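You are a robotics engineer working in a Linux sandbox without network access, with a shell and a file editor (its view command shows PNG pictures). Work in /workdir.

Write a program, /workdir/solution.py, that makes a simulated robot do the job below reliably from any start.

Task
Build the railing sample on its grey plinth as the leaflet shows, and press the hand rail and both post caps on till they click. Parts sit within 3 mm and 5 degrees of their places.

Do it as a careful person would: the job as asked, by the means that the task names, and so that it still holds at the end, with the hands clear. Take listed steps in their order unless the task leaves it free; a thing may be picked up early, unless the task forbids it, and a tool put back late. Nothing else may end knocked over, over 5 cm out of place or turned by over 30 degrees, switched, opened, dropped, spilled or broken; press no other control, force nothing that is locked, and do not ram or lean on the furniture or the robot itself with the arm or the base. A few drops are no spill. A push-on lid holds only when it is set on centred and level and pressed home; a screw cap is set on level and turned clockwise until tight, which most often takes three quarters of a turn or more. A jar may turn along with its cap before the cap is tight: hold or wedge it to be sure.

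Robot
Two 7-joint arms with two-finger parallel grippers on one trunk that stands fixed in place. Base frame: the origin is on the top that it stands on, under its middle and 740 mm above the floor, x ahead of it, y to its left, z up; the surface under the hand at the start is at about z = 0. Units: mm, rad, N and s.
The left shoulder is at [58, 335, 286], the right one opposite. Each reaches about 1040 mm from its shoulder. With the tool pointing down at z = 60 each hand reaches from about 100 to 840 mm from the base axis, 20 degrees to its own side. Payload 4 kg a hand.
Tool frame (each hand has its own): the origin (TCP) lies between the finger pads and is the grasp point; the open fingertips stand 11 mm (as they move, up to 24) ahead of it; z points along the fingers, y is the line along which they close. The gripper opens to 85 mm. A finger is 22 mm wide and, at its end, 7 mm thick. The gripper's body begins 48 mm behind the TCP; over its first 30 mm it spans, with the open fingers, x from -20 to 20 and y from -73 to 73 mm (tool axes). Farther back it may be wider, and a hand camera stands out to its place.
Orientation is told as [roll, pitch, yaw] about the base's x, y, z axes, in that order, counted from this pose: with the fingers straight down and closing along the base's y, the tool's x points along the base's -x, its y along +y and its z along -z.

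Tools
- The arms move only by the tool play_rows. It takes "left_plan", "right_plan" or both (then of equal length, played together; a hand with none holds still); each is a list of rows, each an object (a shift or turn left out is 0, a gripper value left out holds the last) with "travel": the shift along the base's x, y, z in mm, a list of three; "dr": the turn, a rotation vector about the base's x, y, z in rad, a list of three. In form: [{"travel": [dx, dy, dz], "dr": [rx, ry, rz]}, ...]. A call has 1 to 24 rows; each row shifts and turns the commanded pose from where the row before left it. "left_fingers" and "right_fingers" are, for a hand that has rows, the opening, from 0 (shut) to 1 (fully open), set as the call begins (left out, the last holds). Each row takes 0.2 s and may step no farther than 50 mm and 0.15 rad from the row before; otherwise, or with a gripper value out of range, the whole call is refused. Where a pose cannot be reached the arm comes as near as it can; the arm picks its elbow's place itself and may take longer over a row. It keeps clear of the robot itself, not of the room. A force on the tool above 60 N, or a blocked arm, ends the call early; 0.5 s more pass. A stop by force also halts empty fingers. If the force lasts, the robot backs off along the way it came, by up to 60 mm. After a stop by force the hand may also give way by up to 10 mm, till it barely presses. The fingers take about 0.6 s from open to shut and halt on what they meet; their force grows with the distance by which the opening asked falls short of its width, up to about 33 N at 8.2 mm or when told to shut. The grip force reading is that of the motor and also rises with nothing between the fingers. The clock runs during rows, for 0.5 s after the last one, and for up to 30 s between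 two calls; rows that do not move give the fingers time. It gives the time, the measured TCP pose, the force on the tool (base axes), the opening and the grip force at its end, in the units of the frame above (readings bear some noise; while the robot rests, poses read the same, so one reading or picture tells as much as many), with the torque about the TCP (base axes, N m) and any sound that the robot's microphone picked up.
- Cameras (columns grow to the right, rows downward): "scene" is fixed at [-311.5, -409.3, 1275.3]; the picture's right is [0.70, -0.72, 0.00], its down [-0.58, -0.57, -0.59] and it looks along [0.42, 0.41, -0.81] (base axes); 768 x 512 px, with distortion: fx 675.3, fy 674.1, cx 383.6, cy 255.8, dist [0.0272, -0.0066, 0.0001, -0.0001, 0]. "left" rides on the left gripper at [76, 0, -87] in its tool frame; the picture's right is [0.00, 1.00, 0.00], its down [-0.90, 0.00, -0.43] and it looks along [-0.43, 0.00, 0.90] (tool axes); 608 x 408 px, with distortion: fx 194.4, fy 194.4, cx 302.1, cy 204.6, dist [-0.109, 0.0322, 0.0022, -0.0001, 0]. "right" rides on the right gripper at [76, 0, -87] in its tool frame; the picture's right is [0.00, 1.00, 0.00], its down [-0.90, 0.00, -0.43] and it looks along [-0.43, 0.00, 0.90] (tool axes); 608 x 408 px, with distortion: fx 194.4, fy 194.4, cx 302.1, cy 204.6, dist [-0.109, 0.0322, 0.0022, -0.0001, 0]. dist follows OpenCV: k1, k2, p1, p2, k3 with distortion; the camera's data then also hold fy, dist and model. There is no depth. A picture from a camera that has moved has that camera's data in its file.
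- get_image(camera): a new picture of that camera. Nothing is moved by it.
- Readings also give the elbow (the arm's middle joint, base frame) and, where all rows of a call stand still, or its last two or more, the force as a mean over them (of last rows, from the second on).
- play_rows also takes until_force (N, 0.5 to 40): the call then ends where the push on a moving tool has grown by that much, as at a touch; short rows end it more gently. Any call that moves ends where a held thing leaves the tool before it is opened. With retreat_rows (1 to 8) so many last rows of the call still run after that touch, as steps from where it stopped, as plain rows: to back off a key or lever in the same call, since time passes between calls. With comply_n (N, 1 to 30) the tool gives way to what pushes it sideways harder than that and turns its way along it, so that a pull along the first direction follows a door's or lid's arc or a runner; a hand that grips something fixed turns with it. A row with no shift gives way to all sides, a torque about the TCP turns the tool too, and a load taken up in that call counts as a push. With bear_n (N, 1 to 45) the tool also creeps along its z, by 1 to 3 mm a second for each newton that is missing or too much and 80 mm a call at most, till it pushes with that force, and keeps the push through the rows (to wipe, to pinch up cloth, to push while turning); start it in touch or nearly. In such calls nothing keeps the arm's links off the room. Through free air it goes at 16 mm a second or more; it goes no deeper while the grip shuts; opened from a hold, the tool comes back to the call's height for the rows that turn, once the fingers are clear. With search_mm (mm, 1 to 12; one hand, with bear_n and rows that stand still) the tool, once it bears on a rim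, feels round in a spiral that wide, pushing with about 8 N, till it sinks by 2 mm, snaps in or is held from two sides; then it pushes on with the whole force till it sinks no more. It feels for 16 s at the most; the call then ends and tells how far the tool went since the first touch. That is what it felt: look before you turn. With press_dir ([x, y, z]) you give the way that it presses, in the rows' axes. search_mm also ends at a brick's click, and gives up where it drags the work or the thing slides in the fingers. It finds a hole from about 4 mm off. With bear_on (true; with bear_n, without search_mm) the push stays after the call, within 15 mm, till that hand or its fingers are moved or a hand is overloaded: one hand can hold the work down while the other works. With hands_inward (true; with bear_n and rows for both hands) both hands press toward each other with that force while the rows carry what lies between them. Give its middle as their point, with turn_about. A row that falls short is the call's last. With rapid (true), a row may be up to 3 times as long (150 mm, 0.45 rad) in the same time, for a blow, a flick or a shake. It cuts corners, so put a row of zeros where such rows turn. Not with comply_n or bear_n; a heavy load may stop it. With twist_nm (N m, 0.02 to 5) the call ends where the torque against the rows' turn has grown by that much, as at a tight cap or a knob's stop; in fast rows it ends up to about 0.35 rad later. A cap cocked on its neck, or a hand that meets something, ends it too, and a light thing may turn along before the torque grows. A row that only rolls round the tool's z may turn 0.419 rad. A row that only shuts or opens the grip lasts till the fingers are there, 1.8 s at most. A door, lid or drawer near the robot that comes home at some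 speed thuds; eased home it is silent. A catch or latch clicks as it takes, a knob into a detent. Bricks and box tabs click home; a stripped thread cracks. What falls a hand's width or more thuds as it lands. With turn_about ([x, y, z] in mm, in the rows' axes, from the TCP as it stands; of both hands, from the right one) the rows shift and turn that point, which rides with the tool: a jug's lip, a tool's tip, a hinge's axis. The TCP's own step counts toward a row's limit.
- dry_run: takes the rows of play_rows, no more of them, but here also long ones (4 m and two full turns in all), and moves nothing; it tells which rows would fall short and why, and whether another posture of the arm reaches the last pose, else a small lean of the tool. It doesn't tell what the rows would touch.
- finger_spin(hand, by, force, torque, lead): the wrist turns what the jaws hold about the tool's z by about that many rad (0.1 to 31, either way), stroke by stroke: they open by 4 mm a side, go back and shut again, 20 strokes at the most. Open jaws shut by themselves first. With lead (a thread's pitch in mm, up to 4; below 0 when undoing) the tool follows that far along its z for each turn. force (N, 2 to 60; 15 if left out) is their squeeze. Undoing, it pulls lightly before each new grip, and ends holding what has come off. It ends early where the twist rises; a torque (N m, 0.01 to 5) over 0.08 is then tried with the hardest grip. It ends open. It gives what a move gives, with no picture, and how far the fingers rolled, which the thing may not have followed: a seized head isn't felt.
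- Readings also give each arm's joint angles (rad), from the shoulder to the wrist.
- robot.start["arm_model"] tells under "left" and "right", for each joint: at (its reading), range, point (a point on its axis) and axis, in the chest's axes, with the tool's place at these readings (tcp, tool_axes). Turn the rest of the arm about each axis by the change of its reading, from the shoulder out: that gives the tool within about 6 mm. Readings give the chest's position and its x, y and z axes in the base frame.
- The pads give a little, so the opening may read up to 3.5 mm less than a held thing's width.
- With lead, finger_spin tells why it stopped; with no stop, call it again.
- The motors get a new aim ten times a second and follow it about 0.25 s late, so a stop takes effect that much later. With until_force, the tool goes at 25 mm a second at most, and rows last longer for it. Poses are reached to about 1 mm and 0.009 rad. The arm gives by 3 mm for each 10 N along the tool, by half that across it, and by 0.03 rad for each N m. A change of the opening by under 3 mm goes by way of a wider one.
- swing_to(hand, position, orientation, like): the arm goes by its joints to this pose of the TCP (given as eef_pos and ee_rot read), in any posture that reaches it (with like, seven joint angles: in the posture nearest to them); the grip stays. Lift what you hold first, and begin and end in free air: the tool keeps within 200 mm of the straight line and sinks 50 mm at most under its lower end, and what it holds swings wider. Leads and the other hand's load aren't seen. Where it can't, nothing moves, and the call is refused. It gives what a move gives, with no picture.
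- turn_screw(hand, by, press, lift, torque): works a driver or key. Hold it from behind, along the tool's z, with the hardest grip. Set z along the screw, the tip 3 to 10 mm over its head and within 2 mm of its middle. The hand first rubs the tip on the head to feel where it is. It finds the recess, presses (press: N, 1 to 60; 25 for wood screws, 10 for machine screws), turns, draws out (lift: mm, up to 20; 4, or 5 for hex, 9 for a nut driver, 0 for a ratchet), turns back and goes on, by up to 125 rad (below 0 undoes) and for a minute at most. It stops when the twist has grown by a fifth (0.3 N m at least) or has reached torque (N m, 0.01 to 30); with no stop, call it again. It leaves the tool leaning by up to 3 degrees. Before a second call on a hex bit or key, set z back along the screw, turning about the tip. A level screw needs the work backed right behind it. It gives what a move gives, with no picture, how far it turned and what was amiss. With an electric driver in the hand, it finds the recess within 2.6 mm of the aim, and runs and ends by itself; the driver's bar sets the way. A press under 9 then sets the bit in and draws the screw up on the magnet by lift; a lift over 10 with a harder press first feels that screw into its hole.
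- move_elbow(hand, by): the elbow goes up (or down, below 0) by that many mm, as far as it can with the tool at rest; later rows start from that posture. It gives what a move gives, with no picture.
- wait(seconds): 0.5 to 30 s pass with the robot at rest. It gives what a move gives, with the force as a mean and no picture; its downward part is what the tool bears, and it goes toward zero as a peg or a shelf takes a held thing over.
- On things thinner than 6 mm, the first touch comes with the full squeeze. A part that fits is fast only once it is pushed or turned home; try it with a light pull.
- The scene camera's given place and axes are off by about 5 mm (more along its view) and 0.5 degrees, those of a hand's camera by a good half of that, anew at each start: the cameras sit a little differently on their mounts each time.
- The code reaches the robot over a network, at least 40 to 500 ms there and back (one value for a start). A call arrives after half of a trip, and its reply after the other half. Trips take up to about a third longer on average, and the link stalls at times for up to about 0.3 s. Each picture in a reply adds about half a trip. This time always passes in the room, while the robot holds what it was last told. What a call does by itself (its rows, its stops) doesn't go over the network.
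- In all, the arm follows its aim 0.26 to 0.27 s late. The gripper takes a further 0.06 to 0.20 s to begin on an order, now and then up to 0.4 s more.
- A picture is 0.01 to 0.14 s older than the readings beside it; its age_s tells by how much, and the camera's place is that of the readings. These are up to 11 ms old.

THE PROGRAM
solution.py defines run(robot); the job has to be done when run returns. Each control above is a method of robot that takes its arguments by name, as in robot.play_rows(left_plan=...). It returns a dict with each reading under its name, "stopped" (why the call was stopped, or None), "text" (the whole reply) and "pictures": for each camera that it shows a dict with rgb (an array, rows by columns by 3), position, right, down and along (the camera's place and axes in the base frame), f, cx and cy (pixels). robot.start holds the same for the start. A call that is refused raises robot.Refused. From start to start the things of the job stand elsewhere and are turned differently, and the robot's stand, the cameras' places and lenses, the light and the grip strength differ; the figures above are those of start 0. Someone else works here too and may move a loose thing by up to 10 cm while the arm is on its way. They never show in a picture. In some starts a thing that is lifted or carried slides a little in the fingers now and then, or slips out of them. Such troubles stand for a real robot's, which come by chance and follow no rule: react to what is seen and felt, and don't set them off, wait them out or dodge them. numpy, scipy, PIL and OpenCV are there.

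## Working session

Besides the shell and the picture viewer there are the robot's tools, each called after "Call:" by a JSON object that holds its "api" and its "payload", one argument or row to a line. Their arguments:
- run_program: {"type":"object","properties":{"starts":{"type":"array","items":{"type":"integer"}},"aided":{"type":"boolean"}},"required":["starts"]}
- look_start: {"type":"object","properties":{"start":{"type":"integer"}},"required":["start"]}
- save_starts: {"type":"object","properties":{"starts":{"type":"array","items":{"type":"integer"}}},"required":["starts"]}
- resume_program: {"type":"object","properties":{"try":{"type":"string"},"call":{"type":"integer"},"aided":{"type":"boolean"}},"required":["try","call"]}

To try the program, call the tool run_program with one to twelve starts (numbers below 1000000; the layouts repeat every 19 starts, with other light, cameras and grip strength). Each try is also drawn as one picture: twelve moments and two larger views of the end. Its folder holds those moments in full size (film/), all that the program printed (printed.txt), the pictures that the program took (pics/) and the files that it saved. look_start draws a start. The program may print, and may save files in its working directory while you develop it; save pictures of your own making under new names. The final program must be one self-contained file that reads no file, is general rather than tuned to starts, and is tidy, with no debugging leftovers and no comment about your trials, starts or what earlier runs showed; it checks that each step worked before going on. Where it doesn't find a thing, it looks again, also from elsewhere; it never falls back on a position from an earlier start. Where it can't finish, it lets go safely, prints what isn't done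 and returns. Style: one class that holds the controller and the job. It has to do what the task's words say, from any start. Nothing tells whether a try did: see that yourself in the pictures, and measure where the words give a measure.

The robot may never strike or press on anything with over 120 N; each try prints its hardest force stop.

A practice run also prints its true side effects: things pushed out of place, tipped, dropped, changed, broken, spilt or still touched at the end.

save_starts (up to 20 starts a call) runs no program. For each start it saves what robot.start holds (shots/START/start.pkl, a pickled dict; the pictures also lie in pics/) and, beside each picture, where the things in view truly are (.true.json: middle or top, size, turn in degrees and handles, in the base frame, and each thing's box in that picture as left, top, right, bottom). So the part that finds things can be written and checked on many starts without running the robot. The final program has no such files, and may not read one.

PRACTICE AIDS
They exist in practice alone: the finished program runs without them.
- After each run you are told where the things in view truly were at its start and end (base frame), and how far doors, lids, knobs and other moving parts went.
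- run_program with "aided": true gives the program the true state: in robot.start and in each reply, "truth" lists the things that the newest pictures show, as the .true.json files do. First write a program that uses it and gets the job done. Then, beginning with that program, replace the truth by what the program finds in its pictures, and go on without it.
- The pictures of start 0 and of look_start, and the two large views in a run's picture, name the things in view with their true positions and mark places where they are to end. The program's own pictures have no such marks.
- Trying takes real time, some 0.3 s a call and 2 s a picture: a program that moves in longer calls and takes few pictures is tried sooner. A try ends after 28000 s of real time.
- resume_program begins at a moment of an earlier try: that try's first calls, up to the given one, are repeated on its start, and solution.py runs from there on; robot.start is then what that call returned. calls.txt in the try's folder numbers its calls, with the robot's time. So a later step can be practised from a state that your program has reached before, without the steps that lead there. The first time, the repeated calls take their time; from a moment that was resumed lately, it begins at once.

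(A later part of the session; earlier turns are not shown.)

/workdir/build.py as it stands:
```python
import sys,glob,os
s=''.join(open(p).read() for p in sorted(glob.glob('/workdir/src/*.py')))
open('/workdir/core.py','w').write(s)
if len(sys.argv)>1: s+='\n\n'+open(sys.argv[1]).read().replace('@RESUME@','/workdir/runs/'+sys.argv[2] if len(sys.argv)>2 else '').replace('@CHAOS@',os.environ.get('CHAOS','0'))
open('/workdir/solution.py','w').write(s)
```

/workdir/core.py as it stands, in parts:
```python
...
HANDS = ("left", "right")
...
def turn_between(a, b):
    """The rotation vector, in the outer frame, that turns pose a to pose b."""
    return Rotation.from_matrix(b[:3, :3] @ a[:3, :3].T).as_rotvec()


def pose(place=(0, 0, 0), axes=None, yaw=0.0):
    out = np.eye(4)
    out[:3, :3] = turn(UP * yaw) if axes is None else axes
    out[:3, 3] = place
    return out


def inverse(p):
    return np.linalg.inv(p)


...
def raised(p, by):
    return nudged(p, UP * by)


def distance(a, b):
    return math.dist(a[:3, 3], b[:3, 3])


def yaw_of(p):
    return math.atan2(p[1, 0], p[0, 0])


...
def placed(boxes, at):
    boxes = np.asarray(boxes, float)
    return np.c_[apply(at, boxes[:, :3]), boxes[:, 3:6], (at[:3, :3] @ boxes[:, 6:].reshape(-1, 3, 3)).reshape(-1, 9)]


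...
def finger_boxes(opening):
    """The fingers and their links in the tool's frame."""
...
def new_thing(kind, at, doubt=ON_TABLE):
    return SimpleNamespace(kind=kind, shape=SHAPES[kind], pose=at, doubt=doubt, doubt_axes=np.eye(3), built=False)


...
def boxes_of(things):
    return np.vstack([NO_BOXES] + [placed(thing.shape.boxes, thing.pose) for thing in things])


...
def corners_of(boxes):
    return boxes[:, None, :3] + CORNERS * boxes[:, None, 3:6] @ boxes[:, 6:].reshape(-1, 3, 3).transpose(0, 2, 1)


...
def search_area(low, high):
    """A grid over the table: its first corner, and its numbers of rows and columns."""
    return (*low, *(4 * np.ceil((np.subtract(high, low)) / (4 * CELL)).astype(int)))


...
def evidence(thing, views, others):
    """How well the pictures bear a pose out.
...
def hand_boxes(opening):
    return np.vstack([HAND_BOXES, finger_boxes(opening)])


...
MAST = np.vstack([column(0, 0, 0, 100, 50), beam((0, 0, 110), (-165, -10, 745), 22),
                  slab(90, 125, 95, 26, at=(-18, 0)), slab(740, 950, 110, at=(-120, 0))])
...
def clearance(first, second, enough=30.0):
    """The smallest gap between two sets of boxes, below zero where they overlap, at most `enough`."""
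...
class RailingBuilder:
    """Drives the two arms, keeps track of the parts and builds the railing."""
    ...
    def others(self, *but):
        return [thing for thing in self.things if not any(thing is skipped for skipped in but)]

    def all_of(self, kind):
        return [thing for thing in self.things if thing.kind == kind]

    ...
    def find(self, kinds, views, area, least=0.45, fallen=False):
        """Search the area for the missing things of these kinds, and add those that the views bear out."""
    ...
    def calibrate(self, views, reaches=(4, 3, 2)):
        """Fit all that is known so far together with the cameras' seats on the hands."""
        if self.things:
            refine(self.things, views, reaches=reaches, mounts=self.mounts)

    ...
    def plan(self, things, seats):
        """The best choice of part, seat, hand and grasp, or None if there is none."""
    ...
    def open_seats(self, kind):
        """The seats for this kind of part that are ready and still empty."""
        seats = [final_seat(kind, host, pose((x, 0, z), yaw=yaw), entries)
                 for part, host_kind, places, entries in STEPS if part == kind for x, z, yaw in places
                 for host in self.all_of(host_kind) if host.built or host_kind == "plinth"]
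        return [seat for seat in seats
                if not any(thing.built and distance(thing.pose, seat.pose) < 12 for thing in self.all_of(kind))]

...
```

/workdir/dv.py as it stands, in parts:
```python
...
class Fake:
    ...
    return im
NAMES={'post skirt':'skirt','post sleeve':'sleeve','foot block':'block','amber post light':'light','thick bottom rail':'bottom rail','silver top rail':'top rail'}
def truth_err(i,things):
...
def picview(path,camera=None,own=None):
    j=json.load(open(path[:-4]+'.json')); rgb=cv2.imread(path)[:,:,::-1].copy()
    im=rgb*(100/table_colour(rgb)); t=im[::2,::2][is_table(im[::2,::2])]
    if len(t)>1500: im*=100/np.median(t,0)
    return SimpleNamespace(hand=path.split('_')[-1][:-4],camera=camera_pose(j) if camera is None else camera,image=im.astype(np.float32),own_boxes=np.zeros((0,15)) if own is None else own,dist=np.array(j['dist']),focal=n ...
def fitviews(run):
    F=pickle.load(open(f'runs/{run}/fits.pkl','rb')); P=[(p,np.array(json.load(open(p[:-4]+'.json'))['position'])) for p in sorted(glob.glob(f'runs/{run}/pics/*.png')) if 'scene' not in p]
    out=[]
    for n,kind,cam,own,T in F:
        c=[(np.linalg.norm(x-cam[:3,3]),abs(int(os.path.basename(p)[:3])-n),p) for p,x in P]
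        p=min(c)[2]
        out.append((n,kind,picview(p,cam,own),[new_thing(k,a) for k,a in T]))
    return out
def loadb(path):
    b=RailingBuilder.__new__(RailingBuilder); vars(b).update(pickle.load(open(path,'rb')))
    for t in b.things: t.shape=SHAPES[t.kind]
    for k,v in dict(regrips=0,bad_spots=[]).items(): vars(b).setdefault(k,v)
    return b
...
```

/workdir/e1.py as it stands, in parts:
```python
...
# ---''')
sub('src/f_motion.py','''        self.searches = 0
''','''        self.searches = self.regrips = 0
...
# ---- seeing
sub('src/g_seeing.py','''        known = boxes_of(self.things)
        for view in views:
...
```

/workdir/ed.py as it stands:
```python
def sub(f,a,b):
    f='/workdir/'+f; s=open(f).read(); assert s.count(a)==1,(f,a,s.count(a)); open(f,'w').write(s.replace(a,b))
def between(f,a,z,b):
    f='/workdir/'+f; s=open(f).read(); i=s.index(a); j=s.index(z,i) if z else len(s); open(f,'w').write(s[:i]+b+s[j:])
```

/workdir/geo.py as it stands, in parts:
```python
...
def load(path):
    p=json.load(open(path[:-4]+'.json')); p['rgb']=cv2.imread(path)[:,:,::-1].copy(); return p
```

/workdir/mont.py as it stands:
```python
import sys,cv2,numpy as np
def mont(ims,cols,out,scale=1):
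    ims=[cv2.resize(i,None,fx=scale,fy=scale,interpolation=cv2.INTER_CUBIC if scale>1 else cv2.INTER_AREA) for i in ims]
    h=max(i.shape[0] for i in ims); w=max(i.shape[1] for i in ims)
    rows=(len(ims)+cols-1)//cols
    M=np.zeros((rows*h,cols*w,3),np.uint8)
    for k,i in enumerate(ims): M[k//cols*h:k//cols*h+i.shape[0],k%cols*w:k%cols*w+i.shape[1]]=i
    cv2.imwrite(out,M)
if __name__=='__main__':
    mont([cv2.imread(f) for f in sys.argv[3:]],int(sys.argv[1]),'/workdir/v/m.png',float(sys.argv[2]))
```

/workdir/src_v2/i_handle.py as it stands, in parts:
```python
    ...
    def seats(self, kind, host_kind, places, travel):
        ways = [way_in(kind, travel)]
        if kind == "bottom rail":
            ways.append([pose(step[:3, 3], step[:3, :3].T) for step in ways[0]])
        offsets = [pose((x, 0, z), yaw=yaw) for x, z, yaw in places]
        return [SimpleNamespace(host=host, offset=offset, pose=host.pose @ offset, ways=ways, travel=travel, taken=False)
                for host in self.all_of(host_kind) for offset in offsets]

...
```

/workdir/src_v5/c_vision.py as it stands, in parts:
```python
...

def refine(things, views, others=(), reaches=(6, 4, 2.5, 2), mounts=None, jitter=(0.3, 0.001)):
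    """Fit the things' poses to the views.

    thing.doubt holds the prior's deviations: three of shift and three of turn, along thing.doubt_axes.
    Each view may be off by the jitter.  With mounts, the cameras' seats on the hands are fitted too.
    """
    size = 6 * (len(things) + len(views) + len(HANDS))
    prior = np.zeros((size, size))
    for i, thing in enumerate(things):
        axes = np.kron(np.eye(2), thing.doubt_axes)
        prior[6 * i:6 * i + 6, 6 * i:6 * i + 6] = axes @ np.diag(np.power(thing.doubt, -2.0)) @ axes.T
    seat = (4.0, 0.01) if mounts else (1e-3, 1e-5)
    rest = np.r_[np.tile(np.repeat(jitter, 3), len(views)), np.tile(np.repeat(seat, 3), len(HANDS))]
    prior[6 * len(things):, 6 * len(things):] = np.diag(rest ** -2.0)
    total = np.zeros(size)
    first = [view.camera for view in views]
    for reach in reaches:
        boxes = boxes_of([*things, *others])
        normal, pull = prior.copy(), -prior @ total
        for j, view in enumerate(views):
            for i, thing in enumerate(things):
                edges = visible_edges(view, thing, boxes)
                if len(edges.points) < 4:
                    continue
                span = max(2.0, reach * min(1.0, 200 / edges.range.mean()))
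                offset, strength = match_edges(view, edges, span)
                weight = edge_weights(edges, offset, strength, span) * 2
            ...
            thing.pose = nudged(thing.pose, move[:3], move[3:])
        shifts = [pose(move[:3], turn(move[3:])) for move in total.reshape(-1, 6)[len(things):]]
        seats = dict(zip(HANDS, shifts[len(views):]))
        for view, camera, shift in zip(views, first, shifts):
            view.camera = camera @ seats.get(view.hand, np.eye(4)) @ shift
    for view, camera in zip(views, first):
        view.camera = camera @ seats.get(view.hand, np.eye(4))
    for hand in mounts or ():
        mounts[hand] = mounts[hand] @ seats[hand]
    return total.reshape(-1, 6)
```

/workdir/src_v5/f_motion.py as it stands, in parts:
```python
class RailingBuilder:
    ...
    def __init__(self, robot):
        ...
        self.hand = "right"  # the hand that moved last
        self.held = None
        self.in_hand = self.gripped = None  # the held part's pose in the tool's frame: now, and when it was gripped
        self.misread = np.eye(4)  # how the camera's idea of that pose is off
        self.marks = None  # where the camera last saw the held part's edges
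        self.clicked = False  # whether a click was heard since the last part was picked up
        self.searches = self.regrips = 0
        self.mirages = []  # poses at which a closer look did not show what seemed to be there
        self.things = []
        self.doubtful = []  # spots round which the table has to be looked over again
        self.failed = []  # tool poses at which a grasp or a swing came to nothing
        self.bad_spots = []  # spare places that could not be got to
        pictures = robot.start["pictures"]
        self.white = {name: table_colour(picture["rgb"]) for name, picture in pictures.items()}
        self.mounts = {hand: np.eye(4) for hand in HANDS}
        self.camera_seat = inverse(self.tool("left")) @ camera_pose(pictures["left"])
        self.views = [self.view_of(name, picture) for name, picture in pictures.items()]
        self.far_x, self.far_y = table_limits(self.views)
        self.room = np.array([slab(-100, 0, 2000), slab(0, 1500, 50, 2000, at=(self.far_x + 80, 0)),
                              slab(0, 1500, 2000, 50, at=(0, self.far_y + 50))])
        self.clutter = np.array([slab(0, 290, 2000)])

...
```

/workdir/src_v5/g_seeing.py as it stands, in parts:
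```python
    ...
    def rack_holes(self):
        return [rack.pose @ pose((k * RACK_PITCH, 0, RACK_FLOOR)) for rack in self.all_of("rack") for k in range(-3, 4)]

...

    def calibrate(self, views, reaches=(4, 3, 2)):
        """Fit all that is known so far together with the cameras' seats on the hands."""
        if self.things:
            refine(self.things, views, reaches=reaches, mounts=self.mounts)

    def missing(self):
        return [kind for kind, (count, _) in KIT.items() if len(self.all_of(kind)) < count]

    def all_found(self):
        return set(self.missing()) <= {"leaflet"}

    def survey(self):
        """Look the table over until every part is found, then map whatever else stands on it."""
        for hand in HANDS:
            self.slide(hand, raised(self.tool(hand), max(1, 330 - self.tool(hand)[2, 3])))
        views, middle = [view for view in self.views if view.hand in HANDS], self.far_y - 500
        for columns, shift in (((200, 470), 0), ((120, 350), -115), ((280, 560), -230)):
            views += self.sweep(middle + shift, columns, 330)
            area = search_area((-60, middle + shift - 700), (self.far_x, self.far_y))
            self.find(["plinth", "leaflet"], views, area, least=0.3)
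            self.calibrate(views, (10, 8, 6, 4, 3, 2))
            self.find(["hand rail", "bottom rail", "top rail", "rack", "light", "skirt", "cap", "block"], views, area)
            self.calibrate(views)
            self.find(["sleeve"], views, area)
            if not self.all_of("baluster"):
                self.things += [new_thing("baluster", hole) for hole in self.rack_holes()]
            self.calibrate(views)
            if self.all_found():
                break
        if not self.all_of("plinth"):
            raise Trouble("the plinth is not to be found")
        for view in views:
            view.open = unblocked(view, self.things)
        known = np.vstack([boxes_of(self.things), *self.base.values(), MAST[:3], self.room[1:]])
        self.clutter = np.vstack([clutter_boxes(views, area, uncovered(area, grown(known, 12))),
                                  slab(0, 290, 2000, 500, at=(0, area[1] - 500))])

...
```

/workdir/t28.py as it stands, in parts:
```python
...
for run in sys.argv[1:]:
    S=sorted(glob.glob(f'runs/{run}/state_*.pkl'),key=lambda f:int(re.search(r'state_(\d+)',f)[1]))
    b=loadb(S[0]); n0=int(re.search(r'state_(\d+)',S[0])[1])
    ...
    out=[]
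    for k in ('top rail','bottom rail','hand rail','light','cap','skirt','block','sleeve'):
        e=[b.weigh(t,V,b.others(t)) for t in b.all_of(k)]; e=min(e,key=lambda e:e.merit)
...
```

```bash
cd /workdir && cat > t29.py <<'E'
from dv import *
import re
run='019_start14'
S=sorted(glob.glob(f'runs/{run}/state_*.pkl'),key=lambda f:int(re.search(r'state_(\d+)',f)[1]))
b=loadb(S[0]); b.mounts={h:np.eye(4) for h in HANDS}; b.things=[]
P=sorted(p for p in glob.glob(f'runs/{run}/pics/*.png') if 'scene' not in p)
V=[]
for p in P[:12]:
    v=picview(p); tool=v.camera@inverse(b.camera_seat); v.own_boxes=np.vstack([placed(finger_boxes(85),tool),MAST,*b.base.values()]); V.append(v)
area=search_area((-60,b.far_y-500-700),(b.far_x,b.far_y))
def show():
    print([(t.kind,t.pose[:2,3].round(1).tolist(),round(math.degrees(yaw_of(t.pose)),1)) for t in b.things]); print({h:(m[:3,3],np.degrees(turn_between(np.eye(4),m))) for h,m in b.mounts.items()})
b.find(["plinth", "leaflet"], V, area, least=0.3); show()
b.calibrate(V,(10,8,6,4,3,2)); show()
b.find(["hand rail", "bottom rail", "top rail", "rack", "light", "skirt", "cap", "block"], V, area); show()
b.calibrate(V); show()
E
python t29.py
```

```text
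[('plinth', [340.0, 117.5], 88.7), ('leaflet', [571.7, 410.9], -0.2)]
{'left': (array([0., 0., 0.]), array([0., 0., 0.])), 'right': (array([0., 0., 0.]), array([0., 0., 0.]))}
[('plinth', [339.4, 118.0], 89.6), ('leaflet', [571.3, 412.1], -0.0)]
{'left': (array([ 4.29, -2.71,  1.2 ]), array([-0.34, -0.2 , -0.19])), 'right': (array([0.98, 2.7 , 2.35]), array([ 0.3 ,  0.28, -0.22]))}
[('plinth', [339.4, 118.0], 89.6), ('leaflet', [571.3, 412.1], -0.0), ('hand rail', [55.8, 449.8], 10.3), ('bottom rail', [263.2, 359.3], 0.6), ('rack', [464.5, -277.9], 18.7), ('light', [73.0, -74.6], 70.2), ('light', [209.8, -66.4], 57.8), ('skirt', [206.1, 252.1], 4.2), ('skirt', [212.6, 137.6], 48.3), ('cap', [109.3, 104.8], 0.7), ('cap', [101.0, 224.5], 72.4), ('block', [231.8, 62.0], 74.8), ('block', [217.0, 437.3], 82.3)]
{'left': (array([ 4.29, -2.71,  1.2 ]), array([-0.34, -0.2 , -0.19])), 'right': (array([0.98, 2.7 , 2.35]), array([ 0.3 ,  0.28, -0.22]))}
[('plinth', [339.0, 118.2], 89.7), ('leaflet', [571.6, 412.1], -0.1), ('hand rail', [55.5, 449.7], 10.3), ('bottom rail', [263.5, 359.3], 0.6), ('rack', [464.7, -278.2], 18.7), ('light', [73.4, -75.1], 70.8), ('light', [209.8, -66.4], 58.3), ('skirt', [205.6, 252.3], 4.2), ('skirt', [212.4, 138.1], 48.6), ('cap', [109.4, 105.6], 0.7), ('cap', [100.8, 224.9], 72.4), ('block', [232.0, 61.8], 73.3), ('block', [216.7, 437.3], 82.2)]
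{'left': (array([ 4.9 , -2.8 ,  1.89]), array([-0.36, -0.26, -0.2 ])), 'right': (array([-0.17,  1.75,  2.44]), array([ 0.2 ,  0.44, -0.16]))}
```

```bash
cd /workdir && cat >> dv.py <<'E'
import re
def states(run): return sorted(glob.glob(f'runs/{run}/state_*.pkl'),key=lambda f:int(re.search(r'state_(\d+)',f)[1]))
def surveyviews(run,b,mounts=None,limit=99):
    V=[]
    for p in sorted(p for p in glob.glob(f'runs/{run}/pics/*.png') if 'scene' not in p):
        v=picview(p)
        if v.camera[2,3]<380 and '000_' not in p or len(V)>=limit: break
        tool=v.camera@inverse(b.camera_seat); v.own_boxes=np.vstack([placed(finger_boxes(85),tool),MAST,*b.base.values()])
        if mounts: v.camera=v.camera@mounts[v.hand]
        V.append(v)
    return V
E
cat > t29.py <<'E'
from dv import *
def show(tag,b,V,i):
    sup=np.mean([evidence(t,sorted(V,key=lambda v:distance(v.camera,t.pose))[:7],b.others(t)).support for t in b.things if t.kind!='baluster'])
    err=[d for k,d,a in truth_err(i,b.things) if d<20]
    print(f'   {tag} sup {sup:.3f} err {np.sqrt(np.mean(np.square(err))):.2f}',*[f"{m[:3,3].round(1)}{np.degrees(turn_between(np.eye(4),m))}" for h,m in b.mounts.items()])
for run in sys.argv[1:]:
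    i=int(run[9:]); b=loadb(states(run)[0]); V=surveyviews(run,b,b.mounts,12); print(run,len(V))
    show('as run',b,V,i)
    for k in range(2):
        t=time.time(); b.calibrate(V,(12,12,10,8,6,4,3,2)); show(f'again {time.time()-t:.0f}s',b,V,i)
E
(python t29.py 019_start{14,1,3,4,5} > v/a.txt &  python t29.py 019_start{6,8,9,12,13,15} > v/b.txt; wait); cat v/a.txt v/b.txt
```

```text
019_start14 12
   as run sup 0.810 err 0.74 [ 3.5 -2.2  7.4][-0.2   0.18 -0.16] [0.3 0.5 1.1][ 0.02  0.41 -0.18]
   again 10s sup 0.812 err 0.92 [ 3.3 -2.1  7.4][-0.18  0.21 -0.18] [0.1 0.5 1.4][ 0.    0.44 -0.21]
   again 9s sup 0.813 err 0.92 [ 3.2 -2.   7.5][-0.17  0.21 -0.18] [0.1 0.5 1.4][ 0.    0.44 -0.21]
019_start1 12
   as run sup 0.792 err 0.79 [ 1.5 -1.  -4.4][-0.2   0.16  0.22] [1.6 1.  7.4][-0.02  0.04 -0.2 ]
   again 11s sup 0.812 err 0.62 [ 1.5 -1.  -4.3][-0.2   0.15  0.23] [1.1 0.5 7.8][-0.06  0.08 -0.19]
   again 11s sup 0.812 err 0.62 [ 1.5 -1.  -4.3][-0.2   0.15  0.22] [1.1 0.5 7.8][-0.06  0.08 -0.19]
019_start3 12
   as run sup 0.780 err 0.51 [-0.7  1.9 -1.3][ 0.15  0.17 -0.09] [ 3.4 -0.6 -2.8][-0.33 -0.07 -0.33]
   again 10s sup 0.780 err 0.55 [-0.8  1.8 -1.2][ 0.14  0.17 -0.08] [ 3.6 -0.8 -2.7][-0.35 -0.1  -0.34]
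   again 10s sup 0.780 err 0.55 [-0.9  1.8 -1.2][ 0.14  0.18 -0.08] [ 3.6 -0.8 -2.7][-0.35 -0.1  -0.34]
019_start4 12
   as run sup 0.822 err 0.81 [ 0.2 -0.2 -0.2][ 0.08  0.04 -0.11] [-1.2  0.6  3.8][0.1  0.01 0.22]
   again 8s sup 0.819 err 0.72 [-0.  -0.3 -0.1][ 0.09  0.06 -0.09] [-0.8  0.7  4. ][ 0.15 -0.04  0.21]
   again 9s sup 0.819 err 0.72 [-0.  -0.3 -0.1][ 0.09  0.06 -0.09] [-0.8  0.7  4. ][ 0.15 -0.04  0.21]
019_start5 12
   as run sup 0.827 err 0.66 [ 3.3 -1.8 -2.4][-0.14 -0.13  0.04] [0.3 1.1 3.5][-0.17  0.13  0.02]
   again 10s sup 0.830 err 0.61 [ 3.3 -1.9 -2.2][-0.13 -0.14  0.04] [-0.   1.   3.9][-0.17  0.16  0.02]
   again 11s sup 0.829 err 0.64 [ 3.4 -1.9 -2.2][-0.12 -0.15  0.05] [-0.   1.   3.9][-0.17  0.16  0.02]
019_start6 12
   as run sup 0.775 err 0.49 [ 1.7 -1.8  2.1][0.23 0.   0.06] [-4.2  4.4 -5.6][-0.24  0.01 -0.52]
   again 10s sup 0.779 err 0.50 [ 1.7 -2.   2.1][0.2  0.01 0.07] [ -1.5   2.5 -10.2][-0.56 -0.24 -0.58]
   again 10s sup 0.778 err 0.50 [ 1.7 -2.1  2.2][0.2  0.01 0.06] [  3.1  -1.3 -12.4][-1.11 -0.4  -0.72]
019_start8 12
   as run sup 0.815 err 0.47 [-0.8 -2.  -1.4][-0.25  0.3   0.15] [ 0.9 -0.9 -1.4][ 0.    0.35 -0.1 ]
   again 11s sup 0.815 err 0.44 [-0.7 -2.1 -1.1][-0.25  0.29  0.15] [ 0.9 -1.  -1.3][-0.    0.35 -0.09]
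   again 11s sup 0.815 err 0.45 [-0.7 -2.1 -1.1][-0.25  0.29  0.15] [ 0.9 -1.  -1.3][-0.    0.35 -0.09]
019_start9 12
   as run sup 0.781 err 1.02 [-3.6  1.5 -3.1][0.07 0.   0.24] [ 0.8 -1.9 -4. ][ 0.2   0.39 -0.03]
   again 10s sup 0.816 err 0.82 [-2.6  2.5 -3.1][ 0.21 -0.15  0.18] [ 0.6 -2.2 -4. ][ 0.18  0.42 -0.01]
   again 10s sup 0.816 err 0.82 [-2.6  2.5 -3.2][ 0.21 -0.15  0.18] [ 0.6 -2.2 -4. ][ 0.18  0.43 -0.01]
019_start12 12
   as run sup 0.790 err 0.78 [-0.3 -0.7 -2.1][-0.16 -0.01 -0.01] [3.  3.6 0.1][-0.01 -0.06 -0.06]
   again 8s sup 0.791 err 0.78 [-0.3 -0.8 -2.1][-0.18 -0.01 -0.01] [2.7 3.4 0.3][-0.   -0.02 -0.03]
   again 8s sup 0.791 err 0.79 [-0.3 -0.8 -2.1][-0.18 -0.02 -0.01] [2.7 3.4 0.3][ 0.   -0.02 -0.04]
019_start13 12
   as run sup 0.835 err 0.69 [-0.9 -0.9 -3.1][ 0.06 -0.13  0.31] [-0.3  0.4 -6.5][-0.35  0.01 -0.08]
   again 10s sup 0.834 err 0.61 [-1.  -0.9 -2.9][ 0.09 -0.14  0.32] [ 0.   0.5 -6.4][-0.35 -0.01 -0.11]
   again 11s sup 0.834 err 0.61 [-1.  -0.8 -2.9][ 0.09 -0.14  0.32] [ 0.   0.5 -6.4][-0.34 -0.01 -0.11]
019_start15 12
   as run sup 0.826 err 0.65 [ 1.9 -2.5 -2.5][ 0.09 -0.01  0.21] [-0.4 -0.9 -3.1][0.01 0.09 0.13]
   again 9s sup 0.826 err 0.65 [ 1.9 -2.5 -2.5][ 0.09 -0.01  0.21] [-0.5 -1.  -3. ][-0.01  0.1   0.14]
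   again 8s sup 0.826 err 0.65 [ 1.9 -2.5 -2.5][ 0.09 -0.01  0.2 ] [-0.5 -1.  -3. ][-0.01  0.1   0.14]
```

```bash
cd /workdir && for x in 12:135 5:31 9:92 13:144; do s=${x%:*}; n=${x#*:}; echo "== $x"; grep -B9 -A3 "TROUBLE #$n " runs/019_start$s/log.txt | cut -c1-190; grep -m1 -A200 "TROUBLE #$n " runs/019_start$s/log.txt | grep -m2 -E 'FOUND|PICK' | cut -c1-200; done
```

```text
== 12:135
  #130 268s  l d=(-0.1 0.0 59.9) > (336.9 376.3 121.2) F(0.0 -0.9 0.5) w 38.2 
  #131 fit block (0.3 -0.3 0.1)(0.9 -0.2 0.7) sup 0.95 gaps 0.00 seen 35
  #131 fit plinth (-0.1 0.1 0.2)(-0.0 0.0 0.0) sup 0.79 gaps 0.01 seen 466
SITS #131 block (0.3 -0.3 -0.1)(0.9 -0.2 0.7) True
PICK #131 sleeve left (604.8 142.0 0.0) pitch 0.0 open 60 60 to (336.9 169.5 32.8) cost 0.6 cpu 60
  #132 270s  l fingers=60 > (336.8 376.0 120.9) F(-0.1 0.6 -0.2) w 59.7 
  #133 273s sw l  > (457.2 376.7 279.9) F(-0.1 0.1 -0.4) w 59.7 
  #134 276s sw l  > (604.0 141.7 243.2) F(-4.7 2.4 -0.2) w 59.7 
  #135 277s  l uf=6 d=(0.0 -0.0 -20.0) > (604.1 140.8 241.8) F(-2.2 0.0 0.2) w 59.7 TOUCH
TROUBLE #135 the left arm was held up on its way at (604.1 140.8 241.8)
  #136 278s  l d=(0.0 0.0 45.0) > (603.1 142.2 284.6) F(-5.1 -0.2 -1.8) w 59.7 
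LOOK #136 [[604.0, 141.0]]
  #137 281s sw l  > (452.7 215.4 290.0) F(-0.7 -0.3 -0.3) w 59.7 
FOUND []
PICK #144 sleeve left (603.9 141.9 0.0) pitch 0.0 open 60 60 to (337.9 169.8 32.8) cost 0.5 cpu 62
== 5:31
MISSING []
SURVEY [('plinth', [386.7, 69.9], 90.1), ('leaflet', [623.7, 346.3], 0.1), ('hand rail', [374.6, 488.1], 32.7), ('bottom rail', [375.5, 308.6], 178.3), ('top rail', [381.8, 361.1], 178.8), (
PICK #25 skirt left (265.4 -5.1 0.0) pitch 0.5 open 72 72 to (386.8 -80.1 28.0) cost 4.7 cpu 51
  #26 107s sw r  > (145.6 -638.1 399.7) F(-0.3 -0.7 -0.4) w 85.2 
  #27 109s  l fingers=72 > (213.1 459.0 449.7) F(-0.3 -0.7 -0.1) w 72.6 
  #28 113s sw l  > (299.8 328.4 399.9) F(-0.7 0.0 0.4) w 72.6 
  #29 117s sw l  > (248.2 -19.9 70.7) F(0.6 0.0 -0.1) w 72.6 
  #30 119s  l uf=6 d=(0.0 -0.0 -20.0) > (247.9 -19.9 51.4) F(0.2 -0.4 0.2) w 72.6 
  #31 fit skirt FAILED sup 0.02 gaps 1.00 seen 122
TROUBLE #31 the skirt is not where it was at (247.9 -19.9 51.4)
  #32 121s  l d=(-0.1 0.1 45.3) > (247.4 -19.8 97.2) F(0.6 0.8 0.4) w 72.6 
LOOK #32 [[265.0, -5.0]]
  #33 124s sw l  > (151.3 -146.4 289.7) F(-0.2 0.9 0.0) w 72.6 
FOUND [('skirt', '(179.2 21.5 9.0)', '(0.0 -0.0 1.0)')]
PICK #40 skirt left (179.2 21.5 -0.0) pitch -0.5 open 72 72 to (386.3 220.2 28.0) cost 5.1 cpu 63
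== 9:92
PICK #84 skirt left (132.0 232.6 0.0) pitch -0.5 open 72 72 to (385.6 319.6 27.3) cost 6.1 cpu 61
  #85 222s sw r  > (363.2 19.9 180.2) F(0.0 0.9 -0.2) w 72.3 
  #86 225s sw r  > (439.5 -205.1 280.6) F(-0.1 0.4 -0.3) w 72.3 
  #87 230s sw r  > (144.9 -638.6 399.9) F(0.2 -0.2 0.3) w 72.3 
  #88 231s  l fingers=72 > (113.5 522.7 450.2) F(-0.2 0.5 0.2) w 72.4 
  #89 236s sw l  > (277.9 429.0 279.8) F(-0.7 -0.1 1.0) w 72.4 
  #90 241s sw l  > (133.6 209.9 71.6) F(-0.1 0.5 0.1) w 72.4 
  #91 242s  l uf=6 d=(-0.0 0.0 -20.0) > (133.7 209.6 50.9) F(-0.3 -0.5 0.1) w 72.4 
  #92 fit skirt FAILED sup 0.12 gaps 0.94 seen 103
TROUBLE #92 the skirt is not where it was at (133.7 209.6 50.9)
  #93 244s  l d=(0.1 -0.2 44.8) > (133.9 209.2 96.2) F(0.3 0.7 -0.2) w 72.4 
LOOK #93 [[132.0, 233.0]]
  #94 248s sw l  > (168.7 224.0 290.2) F(0.1 0.4 0.1) w 72.4 
FOUND [('skirt', '(138.6 162.5 9.0)', '(0.0 0.0 1.0)')]
PICK #102 skirt left (138.6 162.5 0.0) pitch -0.5 open 72 72 to (385.5 319.7 27.3) cost 5.3 cpu 72
== 13:144
  #136 REFUSED swing_to it found no way there; nothing moved [318.9544507552016, 574.16746025485, 87.61503020432477]
  #137 259s sw l  > (112.5 564.7 279.7) F(0.2 -0.7 -0.3) w 22.1 
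  #138 REFUSED swing_to it found no way there; nothing moved [318.9544507552016, 574.16746025485, 87.61503020432477]
  #139 261s sw l  > (32.5 568.7 279.6) F(0.4 -0.6 0.1) w 22.1 
  #140 REFUSED swing_to it found no way there; nothing moved [318.9544507552016, 574.16746025485, 87.61503020432477]
  #141 263s sw l  > (41.6 569.2 280.0) F(0.8 0.9 -0.2) w 22.1 
  #142 REFUSED swing_to it found no way there; nothing moved [318.9544507552016, 574.16746025485, 87.61503020432477]
  #143 265s sw l  > (32.1 729.5 280.0) F(-0.3 0.6 0.0) w 22.1 
  #144 REFUSED swing_to it found no way there; nothing moved [318.9544507552016, 574.16746025485, 87.61503020432477]
TROUBLE #144 the left arm finds no free way at (32.1 729.5 280.0)
SETDOWN #144 block (162.0 640.0 11.0) (-0.0 1.0 -0.0)
SWINGCARRY block
  #145 266s  l d=(0.3 0.5 15.0) > (31.5 729.4 295.5) F(0.5 -0.6 -0.3) w 22.1 
PICK #153 block left (161.7 640.1 11.0) pitch 1.37 open 38 38 to (337.4 574.2 28.2) cost 9.1 cpu 65
PICK #172 sleeve left (485.4 526.5 0.0) pitch 0.0 open 60 60 to (336.5 669.7 32.1) cost 1.1 cpu 66
```

```bash
cd /workdir && python build.py x_dev.py && cat > t28.py <<'E'
from dv import *
b=loadb('runs/019_start12/state_131.pkl'); print(b.far_x,b.far_y,[(t.kind,t.pose[:2,3]) for t in b.things if t.kind=='leaflet'])
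p=b.plan(b.all_of('sleeve'),b.open_seats('sleeve')); print(p.hand,p.pick.tools[-1],p.pick.chain[0])
t=raised(p.pick.tools[-1],243-p.pick.tools[-1][2,3]); hb=placed(hand_boxes(60),t)
print(corners_of(hb).reshape(-1,3).max(0),corners_of(hb).reshape(-1,3).min(0), clearance(hb,boxes_of(b.all_of('leaflet'))),clearance(hb,b.clutter),clearance(hb,b.room))
E
python t28.py; sed -n '/PICK #144/,+12p' runs/019_start12/log.txt | cut -c1-150; ls runs/019_start12/film | head -20; ls runs/019_start12/pics | sed -n 25,45p
```

```text
700.0 835.0 [('leaflet', array([571.84, 609.57]))]
left [[  0.99  -0.13   0.   604.82]
 [ -0.13  -0.99   0.   141.98]
 [ -0.    -0.    -1.   178.37]
 [  0.     0.     0.     1.  ]] [-0.33  0.7   0.    1.12  0.    1.32 -0.2 ]
[706.59 213.78 597.5 ] [543.69  70.18 223.98] 30.0 30.0 23.40569181261941
PICK #144 sleeve left (603.9 141.9 0.0) pitch 0.0 open 60 60 to (337.9 169.8 32.8) cost 0.5 cpu 62
  #145 289s  l fingers=60 > (612.2 252.2 290.6) F(-4.5 -1.1 1.9) w 59.7 
  #146 293s sw l  > (603.9 141.7 243.1) F(-0.2 -0.1 0.4) w 59.7 
  #147 294s  l uf=6 d=(0.0 0.0 -20.0) > (602.7 142.0 221.6) F(0.5 0.0 -0.2) w 59.7 
  #148 295s  l uf=6 d=(1.2 -0.1 1.4) > (604.3 142.5 224.4) F(0.8 -0.3 -0.5) w 59.7 
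  #149 296s  l uf=6 d=(-0.4 -0.6 -1.4) > (603.6 141.8 222.7) F(0.9 0.2 -0.5) w 59.7 
  #150 fit sleeve (0.8 0.4 0.0)(-0.0 0.0 0.2) sup 0.91 gaps 0.00 seen 78
  #151 297s  l uf=6 d=(0.0 1.0 -5.7) > (604.3 141.7 216.5) F(-0.5 -0.1 0.1) w 59.7 
  #152 298s  l uf=6 d=(-0.7 1.1 0.5) > (604.0 143.2 217.3) F(-0.2 -0.5 -0.3) w 59.7 
  #153 301s  l uf=5 d=(0.0 0.0 -38.6) > (604.5 143.0 178.9) F(-0.1 -0.7 0.0) w 59.7 
  #154 303s  l fingers=0 > (604.3 143.4 178.8) F(-0.1 0.3 0.3) w 44.2 
  #155 fit sleeve (-0.4 0.3 0.4)(0.0 0.1 -0.2) sup 0.88 gaps 0.00 seen 94
  #156 304s  l uf=15 d=(0.0 0.0 14.0) > (603.6 142.5 191.5) F(-0.3 -0.5 -1.2) w 44.2 
00_0s.png
01_52s.png
02_117s.png
03_169s.png
04_238s.png
05_337s.png
06_520s.png
07_720s.png
08_943s.png
09_1105s.png
10_1297s.png
11_1444s.png
036_right.json
036_right.png
046_right.json
046_right.png
051_right.json
051_right.png
056_right.json
056_right.png
067_right.json
067_right.png
071_right.json
071_right.png
082_left.json
082_left.png
088_left.json
088_left.png
093_left.json
093_left.png
100_left.json
100_left.png
107_left.json
```

```bash
cd /workdir && sed -n '/LOOK #136/,/PICK #144/p' runs/019_start12/log.txt | cut -c1-150; python - <<'E'
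from dv import *
run='019_start12'
C=[l.split() for l in open(f'runs/{run}/calls.txt')]
ims=[]
for c in C:
    if len(c)>3 and c[3]=='get_image' and 278<float(c[1])<298:
        p=glob.glob(f'runs/{run}/pics/{int(c[0]):03d}_*.png')+glob.glob(f'runs/{run}/pics/{int(c[0])+1:03d}_*.png')
        j=json.load(open(p[0][:-4]+'.json')); print(c,p,j['position'],j['along']); ims.append(cv2.imread(p[0]))
mont(ims,2,'v/m.png',1)
E
```

```text
LOOK #136 [[604.0, 141.0]]
  #137 281s sw l  > (452.7 215.4 290.0) F(-0.7 -0.3 -0.3) w 59.7 
  #139 283s sw l  > (463.3 103.4 290.4) F(-0.3 -0.6 -0.9) w 59.7 
  #141 285s sw l  > (611.3 103.1 289.0) F(-6.6 1.1 -0.7) w 59.7 
  #143 287s sw l  > (612.2 252.4 290.6) F(-4.5 -2.1 0.9) w 59.7 
MISSING []
FOUND []
PICK #144 sleeve left (603.9 141.9 0.0) pitch 0.0 open 60 60 to (337.9 169.8 32.8) cost 0.5 cpu 62Traceback (most recent call last):
  File "<stdin>", line 8, in <module>
IndexError: list index out of range
```

View /workdir/v/m.png

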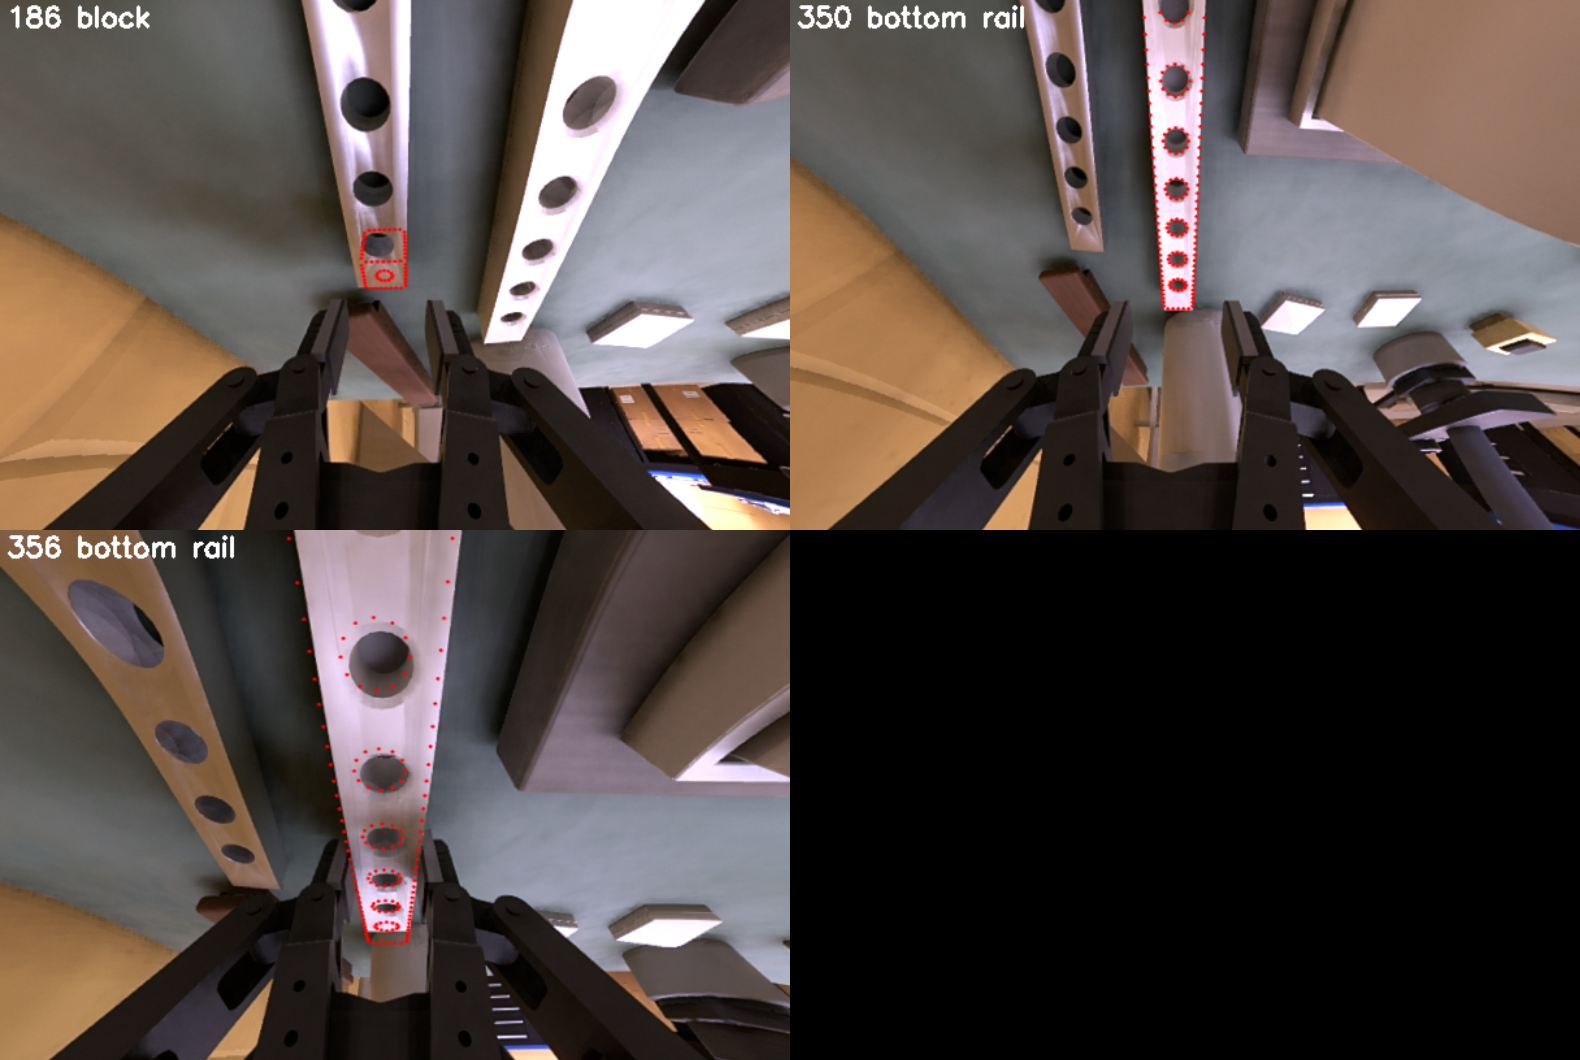

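```bash
cd /workdir && python - <<'E'
from dv import *
for i in range(19):
    b=RailingBuilder(Fake(i)); T=json.load(open(f'/workdir/shots/{i}/pics/000_scene.true.json'))['things']
    print(i,b.far_x,b.far_y,max((round(t['centre'][0]),t['name']) for t in T),max((round(t['centre'][1]),t['name']) for t in T))
E
grep -hE ' sw .*F\((-?[3-9]|-?[1-9][0-9])\.|sw .*F\([-0-9.]+ (-?[3-9]|-?[1-9][0-9])\.' runs/01[5-8]_start*/log.txt | head -20
```

```text
0 695.0 735.0 (473, 'post skirt') (552, 'silver top rail')
1 740.0 625.0 (574, 'foot block') (539, 'post skirt')
2 760.0 590.0 (603, 'post sleeve') (388, 'silver top rail')
3 740.0 625.0 (616, 'post sleeve') (419, 'silver top rail')
4 750.0 685.0 (512, 'post sleeve') (488, 'silver top rail')
5 755.0 595.0 (650, 'post sleeve') (362, 'silver top rail')
6 740.0 995.0 (583, 'black baluster') (792, 'silver top rail')
7 755.0 485.0 (635, 'post sleeve') (323, 'silver top rail')
8 740.0 690.0 (627, 'foot block') (518, 'silver top rail')
9 740.0 685.0 (533, 'black baluster') (491, 'silver top rail')
10 750.0 705.0 (616, 'post sleeve') (523, 'silver top rail')
11 760.0 595.0 (579, 'amber post light') (389, 'silver top rail')
12 700.0 835.0 (605, 'post sleeve') (646, 'silver top rail')
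13 700.0 1030.0 (510, 'black baluster') (857, 'silver top rail')
14 695.0 630.0 (533, 'black baluster') (424, 'silver top rail')
15 740.0 680.0 (589, 'black baluster') (491, 'silver top rail')
16 690.0 440.0 (566, 'post skirt') (242, 'silver top rail')
17 745.0 980.0 (572, 'post sleeve') (801, 'silver top rail')
18 740.0 580.0 (642, 'post sleeve') (369, 'silver top rail')
```

```bash
cd /workdir && python - <<'E'
from ed import *
# wall
sub('src/f_motion.py',"at=(self.far_x + 80, 0))","at=(self.far_x + 55, 0))")
# calibration
sub('src/c_vision.py','''    seat = (4.0, 0.01) if mounts else (1e-3, 1e-5)
    rest = np.r_[np.tile(np.repeat(jitter, 3), len(views)), np.tile(np.repeat(seat, 3), len(HANDS))]
    prior[6 * len(things):, 6 * len(things):] = np.diag(rest ** -2.0)
    total = np.zeros(size)
''','''    seat = np.array([2.5, 2.5, 5, 0.005, 0.005, 0.005]) * (1 if mounts else 1e-3)
    rest = np.r_[np.tile(np.repeat((0.3, 0.001), 3), len(views)), np.tile(seat, len(HANDS))]
    prior[6 * len(things):, 6 * len(things):] = np.diag(rest ** -2.0)
    total, earlier = np.zeros((2, size))
    if mounts:
        earlier[-12:] = np.ravel([(mounts[hand][:3, 3], turn_between(np.eye(4), mounts[hand])) for hand in HANDS])
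''')
sub('src/c_vision.py',"-prior @ total","-prior @ (total + earlier)")
sub('src/c_vision.py',", mounts=None, jitter=(0.3, 0.001)):",", mounts=None):")
sub('src/c_vision.py',"Each view may be off by the jitter.  With","Each view may be a little off.  With")
sub('src/c_vision.py',"""        mounts[hand] = mounts[hand] @ seats[hand]
    return total.reshape(-1, 6)
""","""        mounts[hand] = mounts[hand] @ seats[hand]
""")
between('src/g_seeing.py','    def calibrate(','    def missing','''    def calibrate(self, views):
        """Fit all that is known so far together with the cameras' seats on the hands."""
        if self.things:
            refine(self.things, views, reaches=(18, 18, 14, 14, 10, 10, 8, 6, 4, 3, 2), mounts=self.mounts)

''')
between('src/g_seeing.py','''            self.find(["plinth", "leaflet"], views, area, least=0.3)''','''            if self.all_found():
                break''','''            self.things = []
            self.find(["plinth", "leaflet"], views, area, least=0.3)
            for kinds in (["hand rail", "bottom rail", "top rail", "rack", "light", "skirt", "cap"], ["top rail"]):
                self.calibrate(views)
                self.find(kinds, views, area)
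            self.find(["block"], views, area)
            self.find(["sleeve"], views, area)
            self.things += [new_thing("baluster", hole) for hole in self.rack_holes()]
            self.calibrate(views)
''')
E
grep -n "refine(" src/*.py; sed -n '/def survey/,/def lose/p' src/g_seeing.py
```

```text
src/c_vision.py:100:def refine(things, views, others=(), reaches=(6, 4, 2.5, 2), mounts=None):
src/g_seeing.py:85:        refine([thing], near, others)
src/g_seeing.py:121:            refine(self.things, views, reaches=(18, 18, 14, 14, 10, 10, 8, 6, 4, 3, 2), mounts=self.mounts)
src/g_seeing.py:245:            refine([trial], [view], others, reaches)
    def survey(self):
        """Look the table over until every part is found, then map whatever else stands on it."""
        for hand in HANDS:
            self.slide(hand, raised(self.tool(hand), max(1, 330 - self.tool(hand)[2, 3])))
        views, middle = [view for view in self.views if view.hand in HANDS], self.far_y - 500
        for columns, shift in (((200, 470), 0), ((120, 350), -115), ((280, 560), -230)):
            views += self.sweep(middle + shift, columns, 330)
            area = search_area((-60, middle + shift - 700), (self.far_x, self.far_y))
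            self.things = []
            self.find(["plinth", "leaflet"], views, area, least=0.3)
            for kinds in (["hand rail", "bottom rail", "top rail", "rack", "light", "skirt", "cap"], ["top rail"]):
                self.calibrate(views)
                self.find(kinds, views, area)
            self.find(["block"], views, area)
            self.find(["sleeve"], views, area)
            self.things += [new_thing("baluster", hole) for hole in self.rack_holes()]
            self.calibrate(views)
            if self.all_found():
                break
        if not self.all_of("plinth"):
            raise Trouble("the plinth is not to be found")
        for view in views:
            view.open = unblocked(view, self.things)
        known = np.vstack([boxes_of(self.things), *self.base.values(), MAST[:3], self.room[1:]])
        self.clutter = np.vstack([clutter_boxes(views, area, uncovered(area, grown(known, 12))),
                                  slab(0, 290, 2000, 500, at=(0, area[1] - 500))])

    def lose(self, thing, since=None):
```

```bash
cd /workdir && wc -l src/*.py && ls && cat build.py && cat ed.py
```

```text
    92 src/a_head.py
   288 src/b_shapes.py
   148 src/c_vision.py
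   206 src/d_find.py
   172 src/e_arm.py
   225 src/f_motion.py
   268 src/g_seeing.py
   211 src/h_plan.py
   333 src/i_handle.py
  1943 total
__pycache__
base.py
build.py
core.py
devshapes.py
dv.py
e1.py
ed.py
ex.py
ex2.py
geo.py
kin0.py
m1.pkl
m1.py
m2.pkl
m2.py
m3.py
m4.pkl
m4.py
mont.py
pics
runs
shots
solution.py
src
src_old
src_v2
src_v3
src_v4
src_v5
st.py
start0
t1.py
t10.py
t11.py
t12.py
t13.py
t14.py
t15.py
t16.py
t17.py
t18.py
t19.py
t2.py
t20.py
t21.py
t22.py
t23.py
t24.py
t25.py
t26.py
t27.py
t28.py
t29.py
t3.py
t4.py
t5.py
t6.py
t7.py
t8.py
t9.py
v
x_dev.py
x_noise.py
x_survey.py
x_t.py
import sys,glob,os
s=''.join(open(p).read() for p in sorted(glob.glob('/workdir/src/*.py')))
open('/workdir/core.py','w').write(s)
if len(sys.argv)>1: s+='\n\n'+open(sys.argv[1]).read().replace('@RESUME@','/workdir/runs/'+sys.argv[2] if len(sys.argv)>2 else '').replace('@CHAOS@',os.environ.get('CHAOS','0'))
open('/workdir/solution.py','w').write(s)
def sub(f,a,b):
    f='/workdir/'+f; s=open(f).read(); assert s.count(a)==1,(f,a,s.count(a)); open(f,'w').write(s.replace(a,b))
def between(f,a,z,b):
    f='/workdir/'+f; s=open(f).read(); i=s.index(a); j=s.index(z,i) if z else len(s); open(f,'w').write(s[:i]+b+s[j:])
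```

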